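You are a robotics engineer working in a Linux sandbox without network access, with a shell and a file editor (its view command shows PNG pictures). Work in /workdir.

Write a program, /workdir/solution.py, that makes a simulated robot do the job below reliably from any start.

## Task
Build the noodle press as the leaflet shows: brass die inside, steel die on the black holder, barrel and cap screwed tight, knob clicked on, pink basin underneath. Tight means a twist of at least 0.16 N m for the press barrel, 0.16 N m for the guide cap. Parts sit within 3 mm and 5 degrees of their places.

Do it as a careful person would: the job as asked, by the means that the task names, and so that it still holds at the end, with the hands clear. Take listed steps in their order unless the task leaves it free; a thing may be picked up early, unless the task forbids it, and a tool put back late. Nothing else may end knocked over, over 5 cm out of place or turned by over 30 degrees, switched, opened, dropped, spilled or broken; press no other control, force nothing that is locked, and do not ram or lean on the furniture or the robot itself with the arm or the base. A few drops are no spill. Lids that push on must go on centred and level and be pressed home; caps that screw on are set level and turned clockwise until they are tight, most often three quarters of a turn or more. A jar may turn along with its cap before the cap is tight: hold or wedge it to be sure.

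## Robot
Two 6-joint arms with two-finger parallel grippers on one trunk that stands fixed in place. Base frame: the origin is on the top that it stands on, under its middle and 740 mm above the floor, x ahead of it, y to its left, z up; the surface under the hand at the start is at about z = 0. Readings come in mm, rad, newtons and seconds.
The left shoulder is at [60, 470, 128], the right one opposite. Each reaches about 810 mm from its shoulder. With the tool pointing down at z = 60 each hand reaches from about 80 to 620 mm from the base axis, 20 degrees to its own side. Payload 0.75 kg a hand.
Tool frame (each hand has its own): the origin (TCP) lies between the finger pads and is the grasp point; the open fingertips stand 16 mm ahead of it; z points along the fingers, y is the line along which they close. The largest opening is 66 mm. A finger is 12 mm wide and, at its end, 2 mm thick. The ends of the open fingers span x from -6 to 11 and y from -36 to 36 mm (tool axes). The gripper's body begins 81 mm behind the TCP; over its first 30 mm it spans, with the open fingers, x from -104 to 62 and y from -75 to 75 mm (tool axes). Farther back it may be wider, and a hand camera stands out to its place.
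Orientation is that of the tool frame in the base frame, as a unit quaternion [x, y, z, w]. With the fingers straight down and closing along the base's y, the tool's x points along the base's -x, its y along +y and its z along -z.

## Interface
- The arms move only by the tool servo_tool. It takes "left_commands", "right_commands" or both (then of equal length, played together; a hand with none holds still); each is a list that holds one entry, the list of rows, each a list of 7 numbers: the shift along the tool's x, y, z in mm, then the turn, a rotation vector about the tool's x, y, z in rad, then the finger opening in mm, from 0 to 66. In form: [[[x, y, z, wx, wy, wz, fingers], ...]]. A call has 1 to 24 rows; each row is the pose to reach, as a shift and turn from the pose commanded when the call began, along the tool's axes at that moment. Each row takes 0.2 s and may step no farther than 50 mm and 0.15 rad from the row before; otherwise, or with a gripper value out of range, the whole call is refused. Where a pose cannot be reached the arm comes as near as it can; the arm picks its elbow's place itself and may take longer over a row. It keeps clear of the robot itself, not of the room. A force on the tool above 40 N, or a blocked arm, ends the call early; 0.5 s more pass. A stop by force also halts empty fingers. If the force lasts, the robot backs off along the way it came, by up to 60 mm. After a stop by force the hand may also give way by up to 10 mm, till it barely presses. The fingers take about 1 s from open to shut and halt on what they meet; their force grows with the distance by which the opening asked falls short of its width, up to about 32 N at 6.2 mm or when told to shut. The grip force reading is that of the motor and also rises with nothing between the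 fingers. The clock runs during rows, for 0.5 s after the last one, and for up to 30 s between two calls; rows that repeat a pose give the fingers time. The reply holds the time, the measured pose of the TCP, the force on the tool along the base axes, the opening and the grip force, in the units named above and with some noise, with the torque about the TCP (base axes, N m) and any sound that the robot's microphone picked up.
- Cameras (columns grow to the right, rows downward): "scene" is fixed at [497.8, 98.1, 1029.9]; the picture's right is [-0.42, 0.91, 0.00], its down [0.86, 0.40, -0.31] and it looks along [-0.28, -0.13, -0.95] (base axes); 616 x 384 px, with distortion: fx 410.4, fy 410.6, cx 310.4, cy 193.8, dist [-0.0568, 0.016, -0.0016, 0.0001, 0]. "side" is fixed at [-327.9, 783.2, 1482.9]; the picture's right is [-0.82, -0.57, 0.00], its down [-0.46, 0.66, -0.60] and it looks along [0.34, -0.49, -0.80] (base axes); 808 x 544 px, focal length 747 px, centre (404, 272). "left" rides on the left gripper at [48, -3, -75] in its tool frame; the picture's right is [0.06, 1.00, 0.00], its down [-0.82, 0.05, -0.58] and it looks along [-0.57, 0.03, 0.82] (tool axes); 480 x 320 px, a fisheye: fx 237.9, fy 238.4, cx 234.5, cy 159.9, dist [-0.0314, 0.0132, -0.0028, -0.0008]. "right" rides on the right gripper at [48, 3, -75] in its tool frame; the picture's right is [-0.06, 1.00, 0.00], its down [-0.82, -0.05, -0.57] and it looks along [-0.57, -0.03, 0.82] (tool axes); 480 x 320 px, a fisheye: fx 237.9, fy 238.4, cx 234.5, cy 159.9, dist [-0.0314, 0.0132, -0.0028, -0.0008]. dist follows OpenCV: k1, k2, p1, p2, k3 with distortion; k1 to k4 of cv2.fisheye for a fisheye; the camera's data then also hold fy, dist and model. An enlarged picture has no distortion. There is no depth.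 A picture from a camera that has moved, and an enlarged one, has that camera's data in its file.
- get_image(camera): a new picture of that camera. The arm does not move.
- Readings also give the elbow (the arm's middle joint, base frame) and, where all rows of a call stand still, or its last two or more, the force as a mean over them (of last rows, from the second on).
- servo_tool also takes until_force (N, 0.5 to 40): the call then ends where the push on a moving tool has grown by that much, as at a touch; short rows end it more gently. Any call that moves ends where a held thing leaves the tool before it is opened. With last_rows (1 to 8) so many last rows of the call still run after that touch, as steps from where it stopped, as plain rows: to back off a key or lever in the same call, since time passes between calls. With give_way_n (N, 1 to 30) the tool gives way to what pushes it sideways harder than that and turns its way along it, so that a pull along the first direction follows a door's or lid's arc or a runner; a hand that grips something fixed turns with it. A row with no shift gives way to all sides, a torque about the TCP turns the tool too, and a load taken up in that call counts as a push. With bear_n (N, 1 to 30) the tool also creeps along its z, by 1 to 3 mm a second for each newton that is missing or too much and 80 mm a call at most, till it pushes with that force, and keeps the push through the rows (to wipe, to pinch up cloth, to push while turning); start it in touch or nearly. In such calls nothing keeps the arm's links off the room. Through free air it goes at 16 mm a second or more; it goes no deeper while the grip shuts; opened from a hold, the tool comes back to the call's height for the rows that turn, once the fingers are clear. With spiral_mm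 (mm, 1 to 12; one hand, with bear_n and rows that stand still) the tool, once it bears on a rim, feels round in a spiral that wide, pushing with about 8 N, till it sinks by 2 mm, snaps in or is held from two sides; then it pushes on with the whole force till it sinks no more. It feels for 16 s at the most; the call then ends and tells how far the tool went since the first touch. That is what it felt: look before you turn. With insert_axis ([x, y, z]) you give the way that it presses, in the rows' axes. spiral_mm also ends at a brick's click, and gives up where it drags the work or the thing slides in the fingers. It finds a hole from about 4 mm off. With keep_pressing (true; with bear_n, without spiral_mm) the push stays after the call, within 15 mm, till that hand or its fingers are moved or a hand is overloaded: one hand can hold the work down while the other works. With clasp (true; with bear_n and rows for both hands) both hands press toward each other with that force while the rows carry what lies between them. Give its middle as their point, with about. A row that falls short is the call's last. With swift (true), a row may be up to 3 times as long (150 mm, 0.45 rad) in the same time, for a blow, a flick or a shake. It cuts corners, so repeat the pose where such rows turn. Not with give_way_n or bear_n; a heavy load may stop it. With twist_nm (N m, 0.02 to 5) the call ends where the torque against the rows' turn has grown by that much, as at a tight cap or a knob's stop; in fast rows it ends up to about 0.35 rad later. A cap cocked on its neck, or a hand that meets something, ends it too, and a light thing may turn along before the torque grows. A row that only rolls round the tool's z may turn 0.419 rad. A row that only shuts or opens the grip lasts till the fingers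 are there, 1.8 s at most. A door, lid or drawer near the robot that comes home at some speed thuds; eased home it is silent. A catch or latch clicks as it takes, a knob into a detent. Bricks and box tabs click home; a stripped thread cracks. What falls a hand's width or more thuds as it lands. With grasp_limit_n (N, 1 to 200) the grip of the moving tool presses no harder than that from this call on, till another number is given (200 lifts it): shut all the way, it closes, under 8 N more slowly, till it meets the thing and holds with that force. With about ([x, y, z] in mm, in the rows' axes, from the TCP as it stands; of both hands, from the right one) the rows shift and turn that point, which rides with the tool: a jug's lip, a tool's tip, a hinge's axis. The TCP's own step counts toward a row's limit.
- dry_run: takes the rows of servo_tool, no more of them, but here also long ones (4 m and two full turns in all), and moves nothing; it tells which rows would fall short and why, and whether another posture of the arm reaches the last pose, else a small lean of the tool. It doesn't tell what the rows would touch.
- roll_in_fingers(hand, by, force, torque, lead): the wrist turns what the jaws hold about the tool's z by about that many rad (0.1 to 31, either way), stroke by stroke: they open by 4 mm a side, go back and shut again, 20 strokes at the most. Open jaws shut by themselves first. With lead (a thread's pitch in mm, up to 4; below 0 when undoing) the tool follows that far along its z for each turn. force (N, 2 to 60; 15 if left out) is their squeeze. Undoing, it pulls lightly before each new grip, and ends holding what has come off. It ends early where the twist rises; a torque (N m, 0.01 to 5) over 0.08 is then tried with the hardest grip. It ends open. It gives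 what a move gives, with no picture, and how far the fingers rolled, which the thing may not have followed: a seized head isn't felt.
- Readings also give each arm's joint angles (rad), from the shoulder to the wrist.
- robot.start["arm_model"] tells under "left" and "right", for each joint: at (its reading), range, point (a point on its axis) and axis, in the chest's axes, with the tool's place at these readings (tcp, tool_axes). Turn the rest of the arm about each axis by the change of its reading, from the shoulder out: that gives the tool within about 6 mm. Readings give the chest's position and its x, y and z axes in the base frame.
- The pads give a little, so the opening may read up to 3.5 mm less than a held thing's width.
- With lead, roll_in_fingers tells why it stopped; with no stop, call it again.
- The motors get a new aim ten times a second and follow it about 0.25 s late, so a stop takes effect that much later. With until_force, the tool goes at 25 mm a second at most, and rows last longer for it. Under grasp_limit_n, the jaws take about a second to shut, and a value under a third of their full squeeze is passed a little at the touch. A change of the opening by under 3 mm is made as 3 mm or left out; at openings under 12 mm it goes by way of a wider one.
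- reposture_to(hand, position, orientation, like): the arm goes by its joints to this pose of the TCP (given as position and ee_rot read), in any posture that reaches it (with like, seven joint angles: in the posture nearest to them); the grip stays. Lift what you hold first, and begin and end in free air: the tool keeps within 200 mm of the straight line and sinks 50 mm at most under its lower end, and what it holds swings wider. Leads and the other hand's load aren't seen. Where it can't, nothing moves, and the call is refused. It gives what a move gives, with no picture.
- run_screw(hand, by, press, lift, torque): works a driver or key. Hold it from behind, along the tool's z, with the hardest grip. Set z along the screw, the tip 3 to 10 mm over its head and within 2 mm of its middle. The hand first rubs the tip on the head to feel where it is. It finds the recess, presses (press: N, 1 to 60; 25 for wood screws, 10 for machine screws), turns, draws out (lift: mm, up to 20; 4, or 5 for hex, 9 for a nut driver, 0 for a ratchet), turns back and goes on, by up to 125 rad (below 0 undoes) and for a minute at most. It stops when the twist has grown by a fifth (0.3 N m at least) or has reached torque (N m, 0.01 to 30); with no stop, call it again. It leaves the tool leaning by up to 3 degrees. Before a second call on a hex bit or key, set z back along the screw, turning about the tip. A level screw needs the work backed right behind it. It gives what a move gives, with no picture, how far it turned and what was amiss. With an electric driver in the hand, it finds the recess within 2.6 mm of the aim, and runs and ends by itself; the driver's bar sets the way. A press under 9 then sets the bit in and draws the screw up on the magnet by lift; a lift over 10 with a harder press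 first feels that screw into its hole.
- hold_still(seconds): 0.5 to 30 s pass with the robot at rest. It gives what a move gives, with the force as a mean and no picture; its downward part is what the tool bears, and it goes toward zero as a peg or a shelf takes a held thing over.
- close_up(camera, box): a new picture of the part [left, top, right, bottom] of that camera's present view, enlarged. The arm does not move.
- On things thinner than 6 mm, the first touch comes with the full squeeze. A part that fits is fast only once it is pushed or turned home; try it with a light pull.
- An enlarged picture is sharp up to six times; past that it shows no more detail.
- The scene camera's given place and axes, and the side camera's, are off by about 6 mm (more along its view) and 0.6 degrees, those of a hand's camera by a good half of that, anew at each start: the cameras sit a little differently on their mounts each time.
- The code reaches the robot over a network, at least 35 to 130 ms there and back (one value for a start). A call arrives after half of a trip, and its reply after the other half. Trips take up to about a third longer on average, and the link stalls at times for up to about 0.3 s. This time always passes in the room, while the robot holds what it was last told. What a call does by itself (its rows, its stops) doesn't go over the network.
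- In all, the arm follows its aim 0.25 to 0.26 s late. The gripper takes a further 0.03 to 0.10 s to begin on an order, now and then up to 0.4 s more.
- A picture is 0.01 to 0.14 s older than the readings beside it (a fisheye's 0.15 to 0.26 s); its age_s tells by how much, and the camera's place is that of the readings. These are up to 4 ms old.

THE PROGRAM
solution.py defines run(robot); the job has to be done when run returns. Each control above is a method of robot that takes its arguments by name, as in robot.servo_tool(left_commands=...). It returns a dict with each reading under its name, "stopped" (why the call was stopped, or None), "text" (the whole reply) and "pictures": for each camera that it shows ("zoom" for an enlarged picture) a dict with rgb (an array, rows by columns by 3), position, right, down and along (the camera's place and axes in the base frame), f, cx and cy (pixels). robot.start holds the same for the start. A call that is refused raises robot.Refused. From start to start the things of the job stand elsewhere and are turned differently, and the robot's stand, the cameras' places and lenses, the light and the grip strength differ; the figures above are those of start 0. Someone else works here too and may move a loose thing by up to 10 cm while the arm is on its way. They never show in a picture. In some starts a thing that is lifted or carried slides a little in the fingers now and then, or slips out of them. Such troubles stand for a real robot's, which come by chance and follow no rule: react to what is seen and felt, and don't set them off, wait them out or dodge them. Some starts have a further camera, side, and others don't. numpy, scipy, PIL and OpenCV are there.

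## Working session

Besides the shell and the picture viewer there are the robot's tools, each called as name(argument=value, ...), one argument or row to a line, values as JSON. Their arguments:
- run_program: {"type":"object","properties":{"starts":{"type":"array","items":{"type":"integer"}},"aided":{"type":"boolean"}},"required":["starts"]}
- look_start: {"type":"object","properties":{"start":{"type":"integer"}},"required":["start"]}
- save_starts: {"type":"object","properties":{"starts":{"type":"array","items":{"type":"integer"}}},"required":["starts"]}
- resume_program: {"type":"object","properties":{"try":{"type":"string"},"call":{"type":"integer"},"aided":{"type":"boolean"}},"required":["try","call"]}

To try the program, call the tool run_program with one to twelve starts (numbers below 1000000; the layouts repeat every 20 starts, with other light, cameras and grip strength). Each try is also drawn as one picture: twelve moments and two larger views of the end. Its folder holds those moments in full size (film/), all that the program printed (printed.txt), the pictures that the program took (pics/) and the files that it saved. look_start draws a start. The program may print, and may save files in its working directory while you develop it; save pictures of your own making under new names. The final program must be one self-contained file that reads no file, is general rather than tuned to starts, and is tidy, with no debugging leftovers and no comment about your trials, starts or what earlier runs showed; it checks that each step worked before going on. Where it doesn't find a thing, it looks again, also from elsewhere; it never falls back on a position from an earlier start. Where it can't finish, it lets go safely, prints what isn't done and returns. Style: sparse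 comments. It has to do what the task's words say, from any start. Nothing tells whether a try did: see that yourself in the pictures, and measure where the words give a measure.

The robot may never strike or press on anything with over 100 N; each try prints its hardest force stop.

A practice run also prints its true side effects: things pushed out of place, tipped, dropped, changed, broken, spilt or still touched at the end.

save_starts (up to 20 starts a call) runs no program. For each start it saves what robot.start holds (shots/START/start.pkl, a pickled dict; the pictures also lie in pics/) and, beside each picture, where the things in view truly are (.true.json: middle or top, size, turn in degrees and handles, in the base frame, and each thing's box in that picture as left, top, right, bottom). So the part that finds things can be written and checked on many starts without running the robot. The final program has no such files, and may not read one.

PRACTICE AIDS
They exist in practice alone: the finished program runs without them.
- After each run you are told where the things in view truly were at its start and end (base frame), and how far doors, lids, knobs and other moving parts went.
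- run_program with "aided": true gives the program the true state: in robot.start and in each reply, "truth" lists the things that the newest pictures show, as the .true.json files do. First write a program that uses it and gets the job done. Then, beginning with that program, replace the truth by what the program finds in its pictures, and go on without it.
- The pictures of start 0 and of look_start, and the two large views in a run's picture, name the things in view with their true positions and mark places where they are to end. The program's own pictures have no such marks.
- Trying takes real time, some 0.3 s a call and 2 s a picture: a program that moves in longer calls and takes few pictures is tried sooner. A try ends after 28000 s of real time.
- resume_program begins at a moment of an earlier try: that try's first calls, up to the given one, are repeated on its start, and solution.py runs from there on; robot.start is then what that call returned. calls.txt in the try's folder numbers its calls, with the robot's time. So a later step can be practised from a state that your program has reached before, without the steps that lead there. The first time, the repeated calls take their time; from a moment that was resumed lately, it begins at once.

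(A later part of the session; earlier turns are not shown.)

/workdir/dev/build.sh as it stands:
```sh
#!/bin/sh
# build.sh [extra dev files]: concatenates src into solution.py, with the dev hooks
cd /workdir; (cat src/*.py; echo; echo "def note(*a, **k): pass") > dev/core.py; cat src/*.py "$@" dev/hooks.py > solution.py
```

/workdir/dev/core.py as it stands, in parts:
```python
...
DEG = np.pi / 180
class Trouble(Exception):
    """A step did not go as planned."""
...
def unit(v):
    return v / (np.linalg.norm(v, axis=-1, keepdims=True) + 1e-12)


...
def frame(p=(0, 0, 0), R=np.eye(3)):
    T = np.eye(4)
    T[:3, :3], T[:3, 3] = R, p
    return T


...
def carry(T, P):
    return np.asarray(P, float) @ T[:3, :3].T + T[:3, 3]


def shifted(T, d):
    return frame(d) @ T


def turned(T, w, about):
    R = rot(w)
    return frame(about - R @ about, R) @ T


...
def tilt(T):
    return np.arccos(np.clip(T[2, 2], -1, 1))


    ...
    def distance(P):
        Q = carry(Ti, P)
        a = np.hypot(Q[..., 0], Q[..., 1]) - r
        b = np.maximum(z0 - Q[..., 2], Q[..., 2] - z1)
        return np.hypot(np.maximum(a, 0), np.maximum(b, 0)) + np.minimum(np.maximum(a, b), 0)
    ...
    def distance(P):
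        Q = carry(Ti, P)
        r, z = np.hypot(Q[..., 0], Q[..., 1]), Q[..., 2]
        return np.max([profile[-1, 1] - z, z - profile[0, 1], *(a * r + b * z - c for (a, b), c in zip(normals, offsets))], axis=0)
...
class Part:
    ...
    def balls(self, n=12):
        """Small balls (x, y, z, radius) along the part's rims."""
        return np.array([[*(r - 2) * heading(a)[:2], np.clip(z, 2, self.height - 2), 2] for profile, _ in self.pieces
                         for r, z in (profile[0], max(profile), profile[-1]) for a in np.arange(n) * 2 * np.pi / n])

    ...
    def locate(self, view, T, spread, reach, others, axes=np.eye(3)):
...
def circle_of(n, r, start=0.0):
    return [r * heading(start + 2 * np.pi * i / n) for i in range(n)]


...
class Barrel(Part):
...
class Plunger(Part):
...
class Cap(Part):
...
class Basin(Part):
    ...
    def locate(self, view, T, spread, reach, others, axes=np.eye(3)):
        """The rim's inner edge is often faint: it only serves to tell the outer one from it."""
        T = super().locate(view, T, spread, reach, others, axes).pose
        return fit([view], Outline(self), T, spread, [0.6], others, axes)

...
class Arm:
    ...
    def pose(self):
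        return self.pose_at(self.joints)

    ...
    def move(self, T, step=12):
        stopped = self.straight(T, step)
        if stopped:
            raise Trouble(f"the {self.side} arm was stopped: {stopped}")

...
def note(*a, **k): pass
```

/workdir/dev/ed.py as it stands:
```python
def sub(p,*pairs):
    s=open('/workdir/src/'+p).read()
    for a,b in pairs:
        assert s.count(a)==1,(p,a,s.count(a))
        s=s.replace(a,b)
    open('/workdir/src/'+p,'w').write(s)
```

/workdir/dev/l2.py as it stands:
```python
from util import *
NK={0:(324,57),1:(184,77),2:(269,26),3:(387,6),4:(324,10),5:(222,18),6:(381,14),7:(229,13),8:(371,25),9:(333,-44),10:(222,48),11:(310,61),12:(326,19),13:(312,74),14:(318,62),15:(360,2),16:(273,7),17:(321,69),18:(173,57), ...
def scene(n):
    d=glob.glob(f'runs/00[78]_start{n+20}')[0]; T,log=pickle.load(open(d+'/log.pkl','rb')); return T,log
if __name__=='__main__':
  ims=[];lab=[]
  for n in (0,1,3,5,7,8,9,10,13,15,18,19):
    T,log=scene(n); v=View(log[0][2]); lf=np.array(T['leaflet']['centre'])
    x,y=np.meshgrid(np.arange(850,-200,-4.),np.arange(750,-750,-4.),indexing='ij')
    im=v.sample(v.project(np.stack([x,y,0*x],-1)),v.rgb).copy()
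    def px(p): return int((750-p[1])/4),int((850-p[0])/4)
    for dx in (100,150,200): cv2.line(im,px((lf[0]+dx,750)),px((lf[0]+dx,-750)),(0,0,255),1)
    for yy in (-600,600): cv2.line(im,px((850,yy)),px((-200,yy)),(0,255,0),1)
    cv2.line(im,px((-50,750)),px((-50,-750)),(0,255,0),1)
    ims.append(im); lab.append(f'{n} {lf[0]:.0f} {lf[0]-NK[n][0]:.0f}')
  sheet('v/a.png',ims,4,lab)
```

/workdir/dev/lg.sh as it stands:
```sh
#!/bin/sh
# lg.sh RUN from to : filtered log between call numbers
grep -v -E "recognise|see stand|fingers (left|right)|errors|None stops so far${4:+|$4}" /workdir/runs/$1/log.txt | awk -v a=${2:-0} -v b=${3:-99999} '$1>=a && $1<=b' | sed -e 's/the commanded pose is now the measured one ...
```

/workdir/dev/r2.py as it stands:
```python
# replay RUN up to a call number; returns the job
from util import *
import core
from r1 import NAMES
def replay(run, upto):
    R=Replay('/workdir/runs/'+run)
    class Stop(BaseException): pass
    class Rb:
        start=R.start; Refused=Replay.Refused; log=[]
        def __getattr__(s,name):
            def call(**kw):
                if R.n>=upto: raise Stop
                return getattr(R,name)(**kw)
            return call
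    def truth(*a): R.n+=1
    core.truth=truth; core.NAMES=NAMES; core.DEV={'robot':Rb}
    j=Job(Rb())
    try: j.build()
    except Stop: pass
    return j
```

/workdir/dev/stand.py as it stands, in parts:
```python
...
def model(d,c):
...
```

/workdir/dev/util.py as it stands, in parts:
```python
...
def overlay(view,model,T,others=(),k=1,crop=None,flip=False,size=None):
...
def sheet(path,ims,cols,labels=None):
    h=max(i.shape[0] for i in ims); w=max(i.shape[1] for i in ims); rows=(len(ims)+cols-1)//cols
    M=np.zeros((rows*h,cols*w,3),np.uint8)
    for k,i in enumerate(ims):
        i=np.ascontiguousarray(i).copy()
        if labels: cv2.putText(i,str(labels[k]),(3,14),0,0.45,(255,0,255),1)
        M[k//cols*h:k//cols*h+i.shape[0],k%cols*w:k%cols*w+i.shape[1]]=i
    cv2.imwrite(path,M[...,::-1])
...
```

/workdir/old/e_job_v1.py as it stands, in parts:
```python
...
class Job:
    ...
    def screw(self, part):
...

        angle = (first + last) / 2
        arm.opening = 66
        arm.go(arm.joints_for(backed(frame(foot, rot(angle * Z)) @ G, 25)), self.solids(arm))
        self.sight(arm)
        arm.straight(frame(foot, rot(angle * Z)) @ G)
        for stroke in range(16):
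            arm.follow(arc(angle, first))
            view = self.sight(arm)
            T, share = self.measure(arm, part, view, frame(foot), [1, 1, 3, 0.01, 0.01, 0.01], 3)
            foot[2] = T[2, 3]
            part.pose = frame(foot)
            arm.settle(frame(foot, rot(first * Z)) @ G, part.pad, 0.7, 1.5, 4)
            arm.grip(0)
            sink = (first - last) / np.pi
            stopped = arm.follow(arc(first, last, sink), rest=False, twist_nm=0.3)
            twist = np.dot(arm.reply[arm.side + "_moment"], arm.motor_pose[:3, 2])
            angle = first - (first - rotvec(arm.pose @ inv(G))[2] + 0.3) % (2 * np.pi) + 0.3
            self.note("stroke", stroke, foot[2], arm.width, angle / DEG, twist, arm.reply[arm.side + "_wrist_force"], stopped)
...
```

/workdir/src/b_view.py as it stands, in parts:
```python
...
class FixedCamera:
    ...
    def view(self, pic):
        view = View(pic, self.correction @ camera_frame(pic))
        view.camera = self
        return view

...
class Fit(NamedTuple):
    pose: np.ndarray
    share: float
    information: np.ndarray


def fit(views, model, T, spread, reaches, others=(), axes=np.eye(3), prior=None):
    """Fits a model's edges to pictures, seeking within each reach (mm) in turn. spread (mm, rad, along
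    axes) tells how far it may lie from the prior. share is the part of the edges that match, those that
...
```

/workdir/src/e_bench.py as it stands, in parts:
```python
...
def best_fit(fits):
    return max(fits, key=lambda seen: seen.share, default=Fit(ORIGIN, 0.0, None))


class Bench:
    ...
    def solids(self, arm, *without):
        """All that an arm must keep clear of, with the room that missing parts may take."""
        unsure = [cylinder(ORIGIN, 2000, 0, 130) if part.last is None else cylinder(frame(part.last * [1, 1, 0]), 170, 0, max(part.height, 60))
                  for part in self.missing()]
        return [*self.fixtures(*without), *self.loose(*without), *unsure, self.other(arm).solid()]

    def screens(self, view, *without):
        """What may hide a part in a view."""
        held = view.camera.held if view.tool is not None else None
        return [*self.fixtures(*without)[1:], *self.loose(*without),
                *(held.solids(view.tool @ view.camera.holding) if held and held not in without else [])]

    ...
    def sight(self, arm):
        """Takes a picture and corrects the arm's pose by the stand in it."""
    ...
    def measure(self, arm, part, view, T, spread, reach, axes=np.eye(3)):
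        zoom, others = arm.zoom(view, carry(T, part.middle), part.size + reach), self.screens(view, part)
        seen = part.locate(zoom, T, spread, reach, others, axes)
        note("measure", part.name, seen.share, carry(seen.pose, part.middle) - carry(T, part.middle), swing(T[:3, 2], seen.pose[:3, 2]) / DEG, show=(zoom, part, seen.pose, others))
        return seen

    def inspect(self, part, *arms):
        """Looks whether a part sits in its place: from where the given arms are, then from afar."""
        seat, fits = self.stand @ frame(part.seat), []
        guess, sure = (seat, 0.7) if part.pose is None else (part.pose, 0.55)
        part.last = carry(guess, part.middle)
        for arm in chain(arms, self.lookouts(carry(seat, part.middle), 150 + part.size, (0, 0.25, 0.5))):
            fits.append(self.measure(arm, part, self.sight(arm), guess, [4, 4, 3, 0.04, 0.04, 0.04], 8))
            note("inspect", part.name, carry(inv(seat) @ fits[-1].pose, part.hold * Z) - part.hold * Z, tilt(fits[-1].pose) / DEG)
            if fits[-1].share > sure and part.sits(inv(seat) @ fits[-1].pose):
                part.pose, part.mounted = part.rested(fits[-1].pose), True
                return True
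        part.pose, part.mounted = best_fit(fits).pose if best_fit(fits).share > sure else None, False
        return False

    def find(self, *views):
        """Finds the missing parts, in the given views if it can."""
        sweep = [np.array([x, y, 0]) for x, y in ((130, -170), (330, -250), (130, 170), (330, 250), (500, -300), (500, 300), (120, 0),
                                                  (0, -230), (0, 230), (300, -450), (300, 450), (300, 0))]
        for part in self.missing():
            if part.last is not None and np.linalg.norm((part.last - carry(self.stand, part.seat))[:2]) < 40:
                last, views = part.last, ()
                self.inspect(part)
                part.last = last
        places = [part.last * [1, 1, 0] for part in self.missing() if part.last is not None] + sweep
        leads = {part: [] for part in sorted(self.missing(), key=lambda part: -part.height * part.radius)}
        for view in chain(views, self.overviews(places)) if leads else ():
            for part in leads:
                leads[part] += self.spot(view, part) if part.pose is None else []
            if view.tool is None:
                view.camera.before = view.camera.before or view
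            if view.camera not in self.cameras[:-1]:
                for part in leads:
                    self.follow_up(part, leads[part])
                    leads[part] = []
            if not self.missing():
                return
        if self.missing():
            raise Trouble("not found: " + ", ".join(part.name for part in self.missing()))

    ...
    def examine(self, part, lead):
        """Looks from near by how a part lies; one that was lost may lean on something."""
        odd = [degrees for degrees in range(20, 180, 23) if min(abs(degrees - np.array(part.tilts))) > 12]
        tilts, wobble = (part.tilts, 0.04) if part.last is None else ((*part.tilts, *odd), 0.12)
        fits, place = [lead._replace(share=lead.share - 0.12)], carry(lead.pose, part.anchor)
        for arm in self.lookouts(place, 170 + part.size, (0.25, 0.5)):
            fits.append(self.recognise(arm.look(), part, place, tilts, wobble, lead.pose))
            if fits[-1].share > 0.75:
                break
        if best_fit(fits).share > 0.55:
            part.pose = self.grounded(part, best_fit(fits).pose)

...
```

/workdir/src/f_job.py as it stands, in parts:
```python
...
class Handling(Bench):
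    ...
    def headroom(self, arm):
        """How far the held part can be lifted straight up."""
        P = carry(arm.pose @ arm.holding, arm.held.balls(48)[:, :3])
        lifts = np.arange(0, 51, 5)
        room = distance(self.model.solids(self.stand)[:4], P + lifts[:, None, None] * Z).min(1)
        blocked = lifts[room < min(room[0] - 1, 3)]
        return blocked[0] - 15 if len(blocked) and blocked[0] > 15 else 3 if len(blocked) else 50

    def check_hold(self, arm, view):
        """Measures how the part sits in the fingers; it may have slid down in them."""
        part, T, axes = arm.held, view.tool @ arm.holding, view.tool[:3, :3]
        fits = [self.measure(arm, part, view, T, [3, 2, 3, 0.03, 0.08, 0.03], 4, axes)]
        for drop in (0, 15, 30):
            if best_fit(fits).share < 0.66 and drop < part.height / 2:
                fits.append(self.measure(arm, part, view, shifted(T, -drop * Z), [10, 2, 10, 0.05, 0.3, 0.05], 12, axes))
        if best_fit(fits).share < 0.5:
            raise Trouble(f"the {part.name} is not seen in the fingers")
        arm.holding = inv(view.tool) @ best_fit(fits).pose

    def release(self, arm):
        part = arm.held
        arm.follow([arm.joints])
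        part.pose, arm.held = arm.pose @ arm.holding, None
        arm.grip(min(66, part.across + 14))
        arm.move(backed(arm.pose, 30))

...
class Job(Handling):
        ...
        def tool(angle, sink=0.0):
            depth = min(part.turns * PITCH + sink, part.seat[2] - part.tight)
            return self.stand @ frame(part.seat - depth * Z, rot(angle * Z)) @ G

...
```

View /workdir/v/a.png

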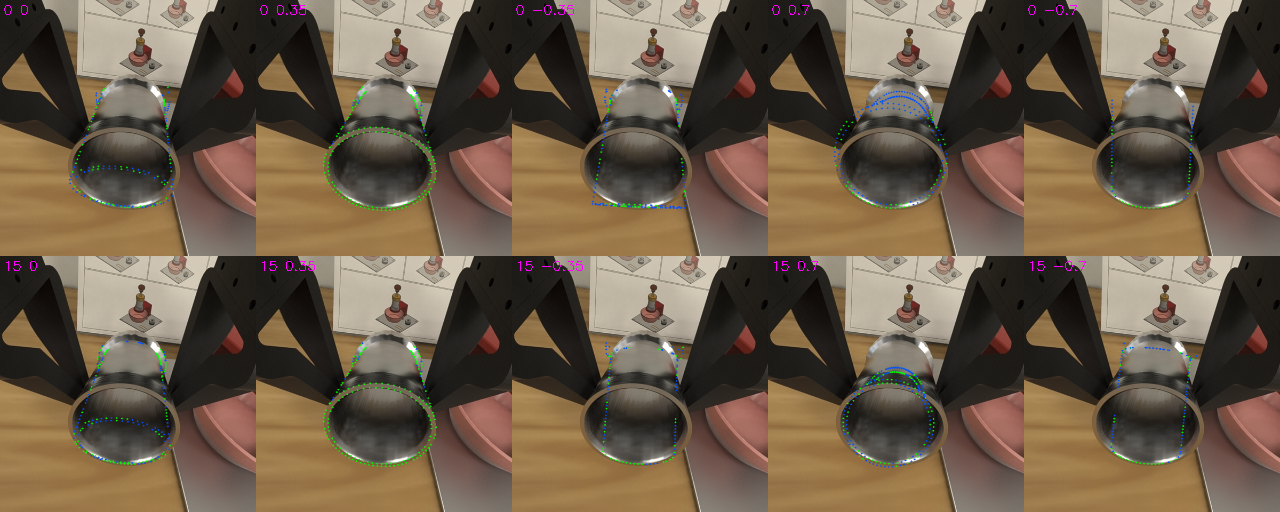

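```bash
cd /workdir && python - <<'E'
import sys; sys.path.insert(0,'dev')
from ed import sub
sub('f_job.py',('''        """Measures how the part sits in the fingers; it may have slid down in them."""
        part, T, axes = arm.held, view.tool @ arm.holding, view.tool[:3, :3]
        fits = [self.measure(arm, part, view, T, [3, 2, 3, 0.03, 0.08, 0.03], 4, axes)]
        for drop in (0, 15, 30):
            if best_fit(fits).share < 0.66 and drop < part.height / 2:
                fits.append(self.measure(arm, part, view, shifted(T, -drop * Z), [10, 2, 10, 0.05, 0.3, 0.05], 12, axes))
''','''        """Measures how the part sits in the fingers; it may have slid down or swung in them."""
        part, T, axes = arm.held, view.tool @ arm.holding, view.tool[:3, :3]
        fits = [self.measure(arm, part, view, T, [3, 2, 3, 0.03, 0.08, 0.03], 4, axes)]
        for drop, angle in ((0, 0), (0, 0.35), (0, -0.35), (15, 0), (30, 0), (0, 0.7), (0, -0.7)):
            if best_fit(fits).share < 0.64 and drop < part.height / 2:
                slid = shifted(turned(T, angle * axes[:, 1], carry(view.tool, part.pad)), -drop * Z)
                fits.append(self.measure(arm, part, view, slid, [10, 2, 10, 0.05, 0.3, 0.05], 12, axes).doubted(0.1))
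'''))
sub('b_view.py',('''    information: np.ndarray
''','''    information: np.ndarray

    def doubted(self, by):
        return self._replace(share=self.share - by)
'''))
sub('e_bench.py',("[lead._replace(share=lead.share - 0.12)]","[lead.doubted(0.12)]"))
E
sh dev/build.sh; cat > dev/w5.py <<'E'
from util import *
F=fits('045_start225'); m=Cap(); ims=[];lab=[]
stand=frame((223,9.7,0)); T=stand@frame(m.seat); pl=Plunger(); ba=Barrel()
others=[*pl.solids(stand@frame(pl.seat)),*ba.solids(stand@frame(ba.tight*Z))]
for k in (215,217,219,221,223):
    v=F[k-1]['view'](); mid=carry(T,m.middle)
    r=[m.locate(v,turned(T,.35*w,mid),[8,8,6,.15,.15,.15],12,others) for w in circle_of(6,1)]
    s=best_fit(r); print(k,np.array([x.share for x in r]),carry(s.pose,m.middle),tilt(s.pose)/DEG)
    ims.append(cv2.resize(overlay(v,m,s.pose,others)[::-1,::-1],(256,256))); lab.append(k)
sheet('/workdir/v/a.png',ims,5,lab)
E
python dev/w5.py
```

```text
215 [0.88 0.39 0.4  0.47 0.45 0.42] [226.6   -1.06 173.74] 27.589410711773667
217 [0.68 0.3  0.22 0.41 0.33 0.26] [226.15  -0.21 173.5 ] 28.1706359673401
219 [0.74 0.75 0.51 0.49 0.57 0.58] [224.82  -0.71 174.53] 27.621466333879464
221 [0.68 0.26 0.38 0.38 0.45 0.23] [226.19  -1.06 173.7 ] 28.097747493605745
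223 [0.79 0.58 0.55 0.59 0.51 0.57] [225.07  -0.14 174.38] 27.935019468141896
```

View /workdir/v/a.png

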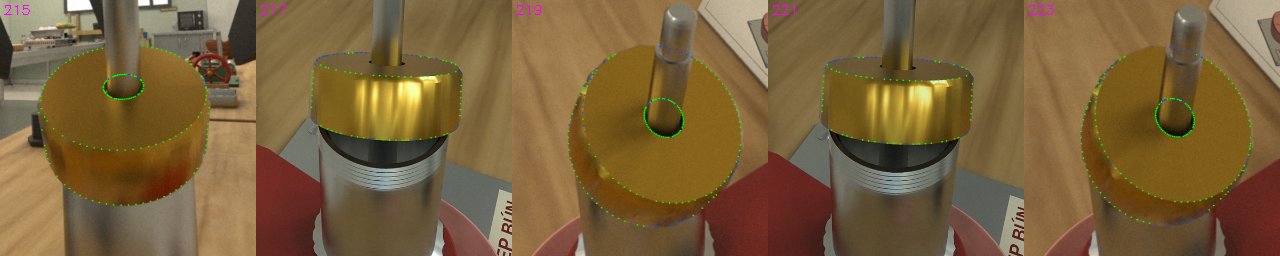

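```bash
cd /workdir && python - <<'E'
import sys; sys.path.insert(0,'dev')
from ed import sub
sub('e_bench.py',('''            fits.append(self.measure(arm, part, self.sight(arm), guess, [4, 4, 3, 0.04, 0.04, 0.04], 8))
''','''            view = self.sight(arm)
            fits.append(self.measure(arm, part, view, guess, [4, 4, 3, 0.04, 0.04, 0.04], 8))
'''),('''                return True
        part.pose, part.mounted = best_fit(fits).pose if''','''                return True
            if fits[-1].share < 0.7:
                fits.append(self.cocked(arm, part, view, seat).doubted(0.12))
        part.pose, part.mounted = best_fit(fits).pose if'''),
('''    def find(self, *views):''','''    def cocked(self, arm, part, view, seat):
        """The best fit for a part that leans on its seat."""
        middle, others = carry(seat, part.middle), self.screens(view, part)
        zoom = arm.zoom(view, middle, part.size + 20)
        seen = best_fit([part.locate(zoom, turned(seat, 0.35 * way, middle), [8, 8, 6, 0.15, 0.15, 0.15], 12, others) for way in circle_of(6, 1)])
        note("cocked", part.name, seen.share, carry(seen.pose, part.middle) - middle, tilt(seen.pose) / DEG, show=(zoom, part, seen.pose, others))
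        return seen

    def find(self, *views):'''))
sub('f_job.py',('''        """How far the held part can be lifted straight up."""
        P = carry(arm.pose @ arm.holding, arm.held.balls(48)[:, :3])
        lifts = np.arange(0, 51, 5)
        room = distance(self.model.solids(self.stand)[:4], P + lifts[:, None, None] * Z).min(1)
        blocked = lifts[room < min(room[0] - 1, 3)]
        return blocked[0] - 15 if len(blocked) and blocked[0] > 15 else 3 if len(blocked) else 50
''','''        """How far to lift the held part straight up: little off the press, or under its arm."""
        P = carry(arm.pose @ arm.holding, arm.held.balls(48)[:, :3])
        lifts = np.arange(0, 51, 5)
        room = distance(self.model.solids(self.stand)[:4], P + lifts[:, None, None] * Z).min(1)
        blocked = lifts[room < min(room[0] - 1, 3)]
        return 12 if P[:, 2].min() > 70 else max(blocked[0] - 15, 3) if len(blocked) else 50
'''))
E
cat dev/inject.py; cat > dev/x11.py <<'E'

_mount = Job.mount
def _spoilt(self, arm, part):
    _mount(self, arm, part)
    if part.name in SPOIL and not getattr(part, "spoilt", False):
        part.spoilt = True
        d, a = SPOIL[part.name]
        arm.move(shifted(arm.pose, 9 * Z))
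        way = unit(np.cross(arm.pose[:3, 1], Z))
        arm.move(turned(shifted(arm.pose, d * way), a * np.cross(Z, way), arm.foot))
        if isinstance(part, Knob):
            self.release(arm); part.mounted = False
            if not self.inspect(part, arm): raise Trouble("spoilt knob")
            raise Trouble("spoilt knob sits")
Job.mount = _spoilt
SPOIL = {"steel die": (7, 0.15), "brass die": (6, 0.15), "cap": (7, 0.15), "knob": (3, 0.1)}
E
sh dev/build.sh dev/x11.py
```

```text
# dev only: opens the fingers in mid-carry to practise recovery
DROPS, _send, _build = {}, Arm.send, Job.build
def _inject_send(self, aims, opening=None, **options):
    part = self.held
    if part and opening is None and self.opening == 0 and part.name in DROPS and not options:
        DROPS[part.name] -= len(aims)
        if DROPS[part.name] < 0:
            k = min(len(aims), max(3, len(aims) + DROPS.pop(part.name)))
            seq = [*between(self.aim, aims[0], int(max(gap(self.aim, aims[0])[0] / 45, gap(self.aim, aims[0])[1] / 0.14)) + 1), *aims[1:k]][:24]
            rows = [[*map(float, D[:3, 3]), *map(float, rotvec(D)), 0.0] for D in inv(self.aim) @ np.array(seq)]
            for row in rows[-3:]: row[6] = float(min(66, part.across + 8))
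            self.read(self.robot.servo_tool(**{self.side + "_commands": [rows]}))
            self.read(self.robot.servo_tool(**{self.side + "_commands": [[[0.0] * 7] * 2]}))
            self.aim, self.adrift, self.held = self.motor_pose, True, None
            part.last = carry(self.pose @ self.holding, part.middle)
            raise Trouble(f"the {part.name} slipped out of the fingers (injected at {part.last.round()})")
    return _send(self, aims, opening, **options)
def _inject_build(self):
    r = np.random.default_rng(int(DEV["robot"].start["pictures"]["scene"]["rgb"].sum()))
    for i in r.choice(7, 3, replace=False):
        DROPS[self.parts[i].name] = int(r.integers(10, 30))
    _build(self)
Arm.send, Job.build = _inject_send, _inject_build
```

run_program(
  starts=[225,302,300],
  aided=true,
)

```text
start 225: the program ran to its end; ended at 841 s after 667 calls; force stops 0; side effects: none; picture: runs/046_start225/film.png
truly, at the start (base frame, mm): noodle basin middle [1.0, 266.0, 24.0], turned -147.0 degrees; fine die middle [173.0, -392.0, 8.0], turned -178.0 degrees; coarse die middle [107.0, -188.0, 8.0], turned 178.0 degrees; press plunger middle [350.0, -274.0, 63.0], turned -6.0 degrees; press barrel middle [300.0, 342.0, 27.0], turned 145.0 degrees; guide cap middle [217.0, -282.0, 11.0], turned 105.0 degrees; wooden knob middle [126.0, -314.0, 18.0], turned -72.0 degrees; leaflet middle [479.0, 91.0, 133.0], turned -90.0 degrees
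truly, at the end (base frame, mm): noodle basin middle [217.0, 11.0, 28.0], turned -88.0 degrees; fine die middle [217.0, 10.0, 96.0], turned 136.0 degrees; coarse die middle [253.0, -97.0, 21.0], turned 122.0 degrees; press plunger middle [217.0, 9.0, 166.0], turned 90.0 degrees; press barrel middle [217.0, 10.0, 128.0], turned 170.0 degrees; guide cap middle [217.0, 10.0, 168.0], turned 85.0 degrees; wooden knob middle [217.0, 9.0, 230.0], turned -118.0 degrees
173 the steel die doesn't sit right
260 the brass die doesn't sit right
310 the barrel slipped out of the fingers
625 spoilt knob
The press is built.

start 302: the program ran to its end; ended at 807 s after 654 calls; force stops 0; side effects: none; picture: runs/046_start302/film.png
truly, at the start (base frame, mm): noodle basin middle [166.0, 277.0, 24.0], turned 54.0 degrees; fine die middle [237.0, -256.0, 8.0], turned -46.0 degrees; coarse die middle [195.0, -329.0, 8.0], turned 96.0 degrees; press plunger middle [395.0, -408.0, 63.0], turned -138.0 degrees; press barrel middle [355.0, 160.0, 27.0], turned -172.0 degrees; guide cap middle [361.0, -208.0, 11.0], turned -104.0 degrees; wooden knob middle [186.0, -160.0, 18.0], turned 131.0 degrees; leaflet middle [531.0, 10.0, 133.0], turned -90.0 degrees
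truly, at the end (base frame, mm): noodle basin middle [267.0, 11.0, 28.0], turned 68.0 degrees; fine die middle [267.0, 10.0, 96.0], turned 22.0 degrees; coarse die middle [303.0, -97.0, 21.0], turned 161.0 degrees; press plunger middle [267.0, 9.0, 166.0], turned -38.0 degrees; press barrel middle [267.0, 10.0, 128.0], turned 38.0 degrees; guide cap middle [267.0, 10.0, 168.0], turned 106.0 degrees; wooden knob middle [267.0, 9.0, 230.0], turned 107.0 degrees
165 the steel die doesn't sit right
246 the brass die doesn't sit right
489 the cap doesn't sit right
634 spoilt knob sits
The press is built.

start 300: the program ran to its end; ended at 910 s after 718 calls; force stops 0; side effects: none; picture: runs/046_start300/film.png
truly, at the start (base frame, mm): noodle basin middle [194.0, 246.0, 24.0], turned -32.0 degrees; fine die middle [108.0, -89.0, 8.0], turned -36.0 degrees; coarse die middle [309.0, -384.0, 8.0], turned 93.0 degrees; press plunger middle [37.0, -164.0, 63.0], turned 88.0 degrees; press barrel middle [363.0, 224.0, 27.0], turned 172.0 degrees; guide cap middle [256.0, -160.0, 11.0], turned 75.0 degrees; wooden knob middle [528.0, -245.0, 18.0], turned 95.0 degrees; leaflet middle [561.0, 34.0, 133.0], turned -95.0 degrees
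truly, at the end (base frame, mm): noodle basin middle [317.0, 59.0, 28.0], turned -36.0 degrees; fine die middle [318.0, 60.0, 96.0], turned -110.0 degrees; coarse die middle [352.0, -48.0, 21.0], turned 154.0 degrees; press plunger middle [318.0, 59.0, 166.0], turned 6.0 degrees; press barrel middle [317.0, 60.0, 128.0], turned 50.0 degrees; guide cap middle [317.0, 60.0, 168.0], turned -65.0 degrees; wooden knob middle [318.0, 59.0, 230.0], turned 104.0 degrees
128 the steel die is not where it should be
178 the steel die doesn't sit right
263 the brass die doesn't sit right
525 the cap doesn't sit right
530 the cap is not where it should be
697 spoilt knob sits
The press is built.
```

```bash
cd /workdir && W=120 sh dev/lg.sh 046_start300 513 560 sight; echo; W=120 sh dev/lg.sh 046_start300 692 720 sight; echo; W=120 sh dev/lg.sh 046_start225 615 667 sight
```

```text
517 measure cap 0.30 [-1.07 -1.59 -1.24] [ 1.12 -0.11  0.  ] #242
517 inspect cap [ -3.63 -10.4    4.58] 11.12
518 cocked cap 0.82 [-3.17 -7.07  1.72] 25.62 #243
522 measure cap 0.52 [-0.33  1.4  -4.04] [ 2.39 -0.6  -0.06] #245
522 inspect cap [-2.89 -7.4   1.79] 12.45
523 cocked cap 0.70 [-3.3  -8.39  1.44] 25.84 #246
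523 TROUBLE the cap doesn't sit right
524 TRUTH {'name': 'guide cap', 'centre': [314.0, 52.0, 174.0], 'yaw': -39.0, 'tilt': 26, 'foot_top_z': [148.0, 200.0]}
524 PLAN cap left 20.00 41
528 measure cap 0.47 [0.67 1.07 0.43] [0.46 1.16 0.26] #247
528 TROUBLE the cap is not where it should be
529 TRUTH {'name': 'guide cap', 'centre': [314.0, 52.0, 174.0], 'yaw': -39.0, 'tilt': 26, 'foot_top_z': [148.0, 200.0]}
533 measure cap 0.30 [-5.41  4.26 -2.16] [-1.37  0.55  0.  ] #249
533 inspect cap [-5.42  4.25 -2.16] 1.48
534 cocked cap 0.82 [-2.94 -6.89  1.71] 25.62 #250
538 measure cap 0.45 [-3.13 -4.14  0.22] [ 1.62  1.17 -0.  ] #252
538 inspect cap [-3.14 -4.13  0.22] 2.00
539 cocked cap 0.69 [-3.   -8.11  0.38] 25.84 #253
539 PLAN cap left 30.00 41
543 measure cap 0.78 [0.81 0.06 0.58] [ 0.4  -0.25 -0.07] #254
546 measure cap 0.88 [-0.03 -0.52 -0.32] [-0.16 -0.16 -0.1 ] #255
549 measure cap 0.89 [-0.23  0.39 -0.38] [0.09 0.24 0.12] #256
551 gripped 57.30 32.80 [-1.19 -0.32  0.35]
554 measure cap 0.84 [-0.07  0.15  0.04] [-0.27 -0.02 -0.04] #257
556 measure cap 0.83 [-0.01  0.    0.06] [0.03 0.01 0.01] #259
556 off [-1.23 -2.86  3.59] 26.15

695 measure knob 1.00 [ 0.78 -3.76 -1.74] [5.57 0.52 0.01] #290
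695 inspect knob [0.53 0.3  0.18] 0.35
695 TROUBLE spoilt knob sits
696 TRUTH {'name': 'wooden knob', 'centre': [317.0, 59.0, 232.0], 'yaw': 104.0, 'tilt': 0, 'foot_top_z': [214.0, 250.0]}
705   >> None heard: snap
705 press 18 -1.15 [1.0, -1.3, 21.5]
708 DONE knob
709 TRUTH {'name': 'wooden knob', 'centre': [318.0, 59.0, 230.0], 'yaw': 104.0, 'tilt': 0, 'foot_top_z': [212.0, 248.0]}
712 measure basin 0.84 [-0.52 -0.56 -0.43] [-0.11 -0.1  -0.  ] #293
712 inspect basin [ 0.34 -0.13 -0.25] 0.15
717 measure steel die 0.99 [-0.27  0.93 -0.46] [-0.26  0.28 -0.  ] #295
717 inspect steel die [-0.05  1.26 -1.06] 0.38
718 END cpu 60.47

617 measure knob 0.47 [ 2.52 -7.71 -3.23] [ 0.15 -0.33  0.03] #252
617 inspect knob [ 1.58 -4.34 14.92] 6.34
618 cocked knob 0.96 [-0.88  0.95 -1.4 ] 0.11 #253
622 measure knob 0.49 [ 2.58 -7.59 -2.31] [-0.33 -0.38 -0.01] #255
622 inspect knob [ 1.62 -4.15 15.84] 6.59
623 cocked knob 0.95 [ 0.37  0.93 -0.72] 0.35 #256
623 TROUBLE spoilt knob
624 TRUTH {'name': 'wooden knob', 'centre': [217.0, 10.0, 232.0], 'yaw': -118.0, 'tilt': 0, 'foot_top_z': [214.0, 250.0]
624 PLAN knob left 35.00 48
629 measure knob 0.99 [ 1.18 -1.46  1.62] [-0.33  0.17  0.  ] #257
632 measure knob 0.99 [ 0.19 -0.23  0.58] [-0.29  0.03  0.  ] #258
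635 measure knob 0.98 [-0.31  0.72  0.27] [-0.11  0.05 -0.  ] #259
638 gripped 44.10 28.60 [-0.37 -0.47 -0.11]
641 measure knob 0.98 [ 0.27 -0.14 -0.53] [-0.09  0.11  0.  ] #260
644 measure knob 0.98 [-0.01 -0.01 -0.  ] [0.01 0.02 0.  ] #262
644 off [ 0.57 -0.47 -8.71] 0.07
648 measure knob 0.96 [-0.14  0.14  0.07] [ 0.03  0.02 -0.  ] #264
648 off [-0.45  0.38 -0.6 ] 0.16
652 measure knob 0.99 [ 0.13  0.04 -0.04] [ 0.06 -0.02  0.  ] #266
652 GATE 16 False [-1.15 -0.01  0.74] 0.62 [-1.8, 3.8, -1.4]
653   >> None heard: snap
653 press 15 -1.93 [2.2, -2.3, 16.9]
657 DONE knob
658 TRUTH {'name': 'wooden knob', 'centre': [217.0, 9.0, 230.0], 'yaw': -118.0, 'tilt': 0, 'foot_top_z': [212.0, 248.0]}
661 measure basin 0.98 [-0.03 -0.43 -0.31] [-0.   -0.04  0.  ] #268
661 inspect basin [0.31 0.16 0.13] 0.04
666 measure steel die 0.97 [ 1.48  1.43 -1.33] [ 0.66 -0.25 -0.  ] #270
666 inspect steel die [ 1.76  2.93 -3.26] 0.70
667 END cpu 56.31
```

```bash
cd /workdir && python - <<'E'
import sys; sys.path.insert(0,'dev')
from ed import sub
sub('e_bench.py',('''            fits.append(self.measure(arm, part, view, guess, [4, 4, 3, 0.04, 0.04, 0.04], 8))
''','''            seen = self.measure(arm, part, view, guess, [4, 4, 3, 0.04, 0.04, 0.04], 8)
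            fits.append(seen if seen.share > 0.7 else best_fit([seen, self.cocked(arm, part, view, seat).doubted(0.12)]))
'''),('''            if fits[-1].share < 0.7:
                fits.append(self.cocked(arm, part, view, seat).doubted(0.12))
''',''))
E
sh dev/build.sh; python dev/p1.py | cut -c1-170
```

```text
 0 l 17 0.1+1.4 | r 10 0.0+0.1 | r 25 1.1+0.6 | l 80 0.1+1.1 | [l 0 240] | r 45 0.9+0.7 | r 35 0.1+2.1 | [l 0 240] | r 35 0.3+0.7 5s
 1 l 20 0.1+2.0 | r 45 2.3+2.1 | r 30 1.4+1.5 | l 85 0.1+1.2 | [l10 130] | r 65 0.5+1.6 | r 20 0.2+2.5 | [l10 130] | r 20 0.1+1.2 5s
 2 l 17 0.1+1.4 | r  5 0.1+0.2 | r 10 0.0+0.5 | l 80 0.1+1.1 | [l 0 240] | r 25 0.0+0.5 | r 15 0.1+1.7 | [l 0 240] | r 20 0.2+0.4 6s
 3 l 17 0.1+1.4 | r 10 0.1+0.1 | r 10 0.0+0.0 | l 60 0.3+1.0 | [l10 170] | r 30 0.0+0.3 | r 30 0.3+2.0 | [l10 120] | r 30 0.3+0.3 6s
 4 l 20 0.1+1.9 | r 10 0.0+0.1 | r 40 0.3+1.2 | l 70 0.3+1.0 | [l 0 240] | r 25 0.3+0.3 | r 20 0.1+1.6 | [l 0 240] | r 20 0.2+0.3 6s
 5 l 34 0.5+2.1 | r 25 0.6+0.7 | r 30 0.0+1.6 | l 80 0.0+1.1 | [l 0 240] | r 25 0.0+0.7 | r  5 0.1+1.4 | [l 0 240] | r 35 0.7+0.7 6s
 6 l 17 0.1+1.4 | r 10 0.0+0.1 | r 10 0.2+0.0 | l 45 0.4+0.8 | [l10 160] | r 45 0.4+0.6 | r 30 0.0+2.0 | [l15 130] | r 30 0.3+0.3 6s
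 7 l 20 0.1+1.8 | r 10 0.0+0.2 | r 10 0.0+0.8 | l 45 0.4+0.8 | [l 0 240] | r 35 0.3+0.7 | r 55 2.9+2.5 | [l 0 240] | r 20 0.0+0.6 6s
 8 l 17 0.1+1.4 | r 10 0.0+0.1 | r 10 0.0+0.0 | l 75 0.0+1.1 | [l10 160] | r 30 0.0+0.3 | r 25 0.1+1.9 | [l15 130] | r 30 0.0+0.3 5s
 9 l 17 0.1+1.4 | r 10 0.1+0.1 | r 10 0.0+0.0 | l 80 0.3+1.1 | [r 0 240] | r 15 0.0+0.1 | r  5 0.1+1.1 | [r 0 240] | r 45 0.9+0.9 6s
10 l 17 0.1+1.6 | r  5 0.5+0.7 | r 10 0.0+1.0 | l 85 0.1+1.2 | [l 0 240] | r 25 0.0+1.1 | r 35 0.0+2.3 | [l 0 240] | r 20 0.3+1.0 6s
11 l 17 0.1+1.4 | r 25 1.3+0.6 | r 10 0.1+0.5 | l 90 0.3+1.8 | [l 0 240] | r 35 0.2+0.6 | r 30 0.2+2.1 | [l 0 240] | r 35 0.3+0.7 6s
12 l 17 0.1+1.4 | r  5 0.0+0.2 | r 10 0.2+0.2 | l 50 0.4+0.9 | [l 0 240] | r 25 0.0+0.4 | r 25 0.0+1.8 | [l 0 240] | r 25 0.2+0.3 6s
13 l 17 0.1+1.4 | r 10 0.2+0.1 | r 15 0.1+0.6 | l 80 0.1+1.1 | [l 0 240] | l 40 0.4+0.5 | r 35 0.2+2.2 | [l 0 240] | r 35 0.3+0.8 6s
14 l 17 0.1+1.4 | r 10 0.0+0.1 | r 25 0.3+0.7 | l 60 0.0+1.5 | [l 0 240] | r 40 0.3+0.6 | r 30 0.0+2.2 | [l 0 240] | r 35 0.3+0.7 6s
15 l 17 0.1+1.4 | r 10 0.0+0.1 | r 10 0.0+0.0 | l 85 0.0+1.7 | [l10 160] | r 25 0.1+0.4 | r 25 0.2+1.8 | [l15 130] | r 25 0.3+0.2 5s
16 l 17 0.1+1.4 | r 20 0.6+0.4 | r 10 0.0+0.5 | l 45 0.4+0.8 | [l 0 240] | r 25 0.3+0.4 | r 15 0.1+1.7 | [l 0 240] | r 20 0.2+0.3 5s
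17 l 17 0.1+1.4 | r 10 0.0+0.1 | r 15 0.0+0.5 | l 75 0.3+1.1 | [l 0 240] | r 35 0.2+0.7 | r 35 0.1+2.1 | [l 0 240] | r 35 0.3+0.7 5s
18 l 20 0.1+2.0 | r 40 1.4+2.3 | r 35 0.9+1.6 | l 80 0.1+1.1 | [l10 130] | r 25 0.0+1.3 | r 20 0.0+2.5 | [l10 130] | r 40 0.4+1.3 5s
19 l 17 0.1+1.4 | r 10 0.0+0.1 | r 10 0.0+0.2 | l 85 0.5+1.2 | [l 0 240] | r 25 0.0+0.3 | r 20 0.1+1.6 | [l 0 240] | r 20 0.2+0.3 6s
```

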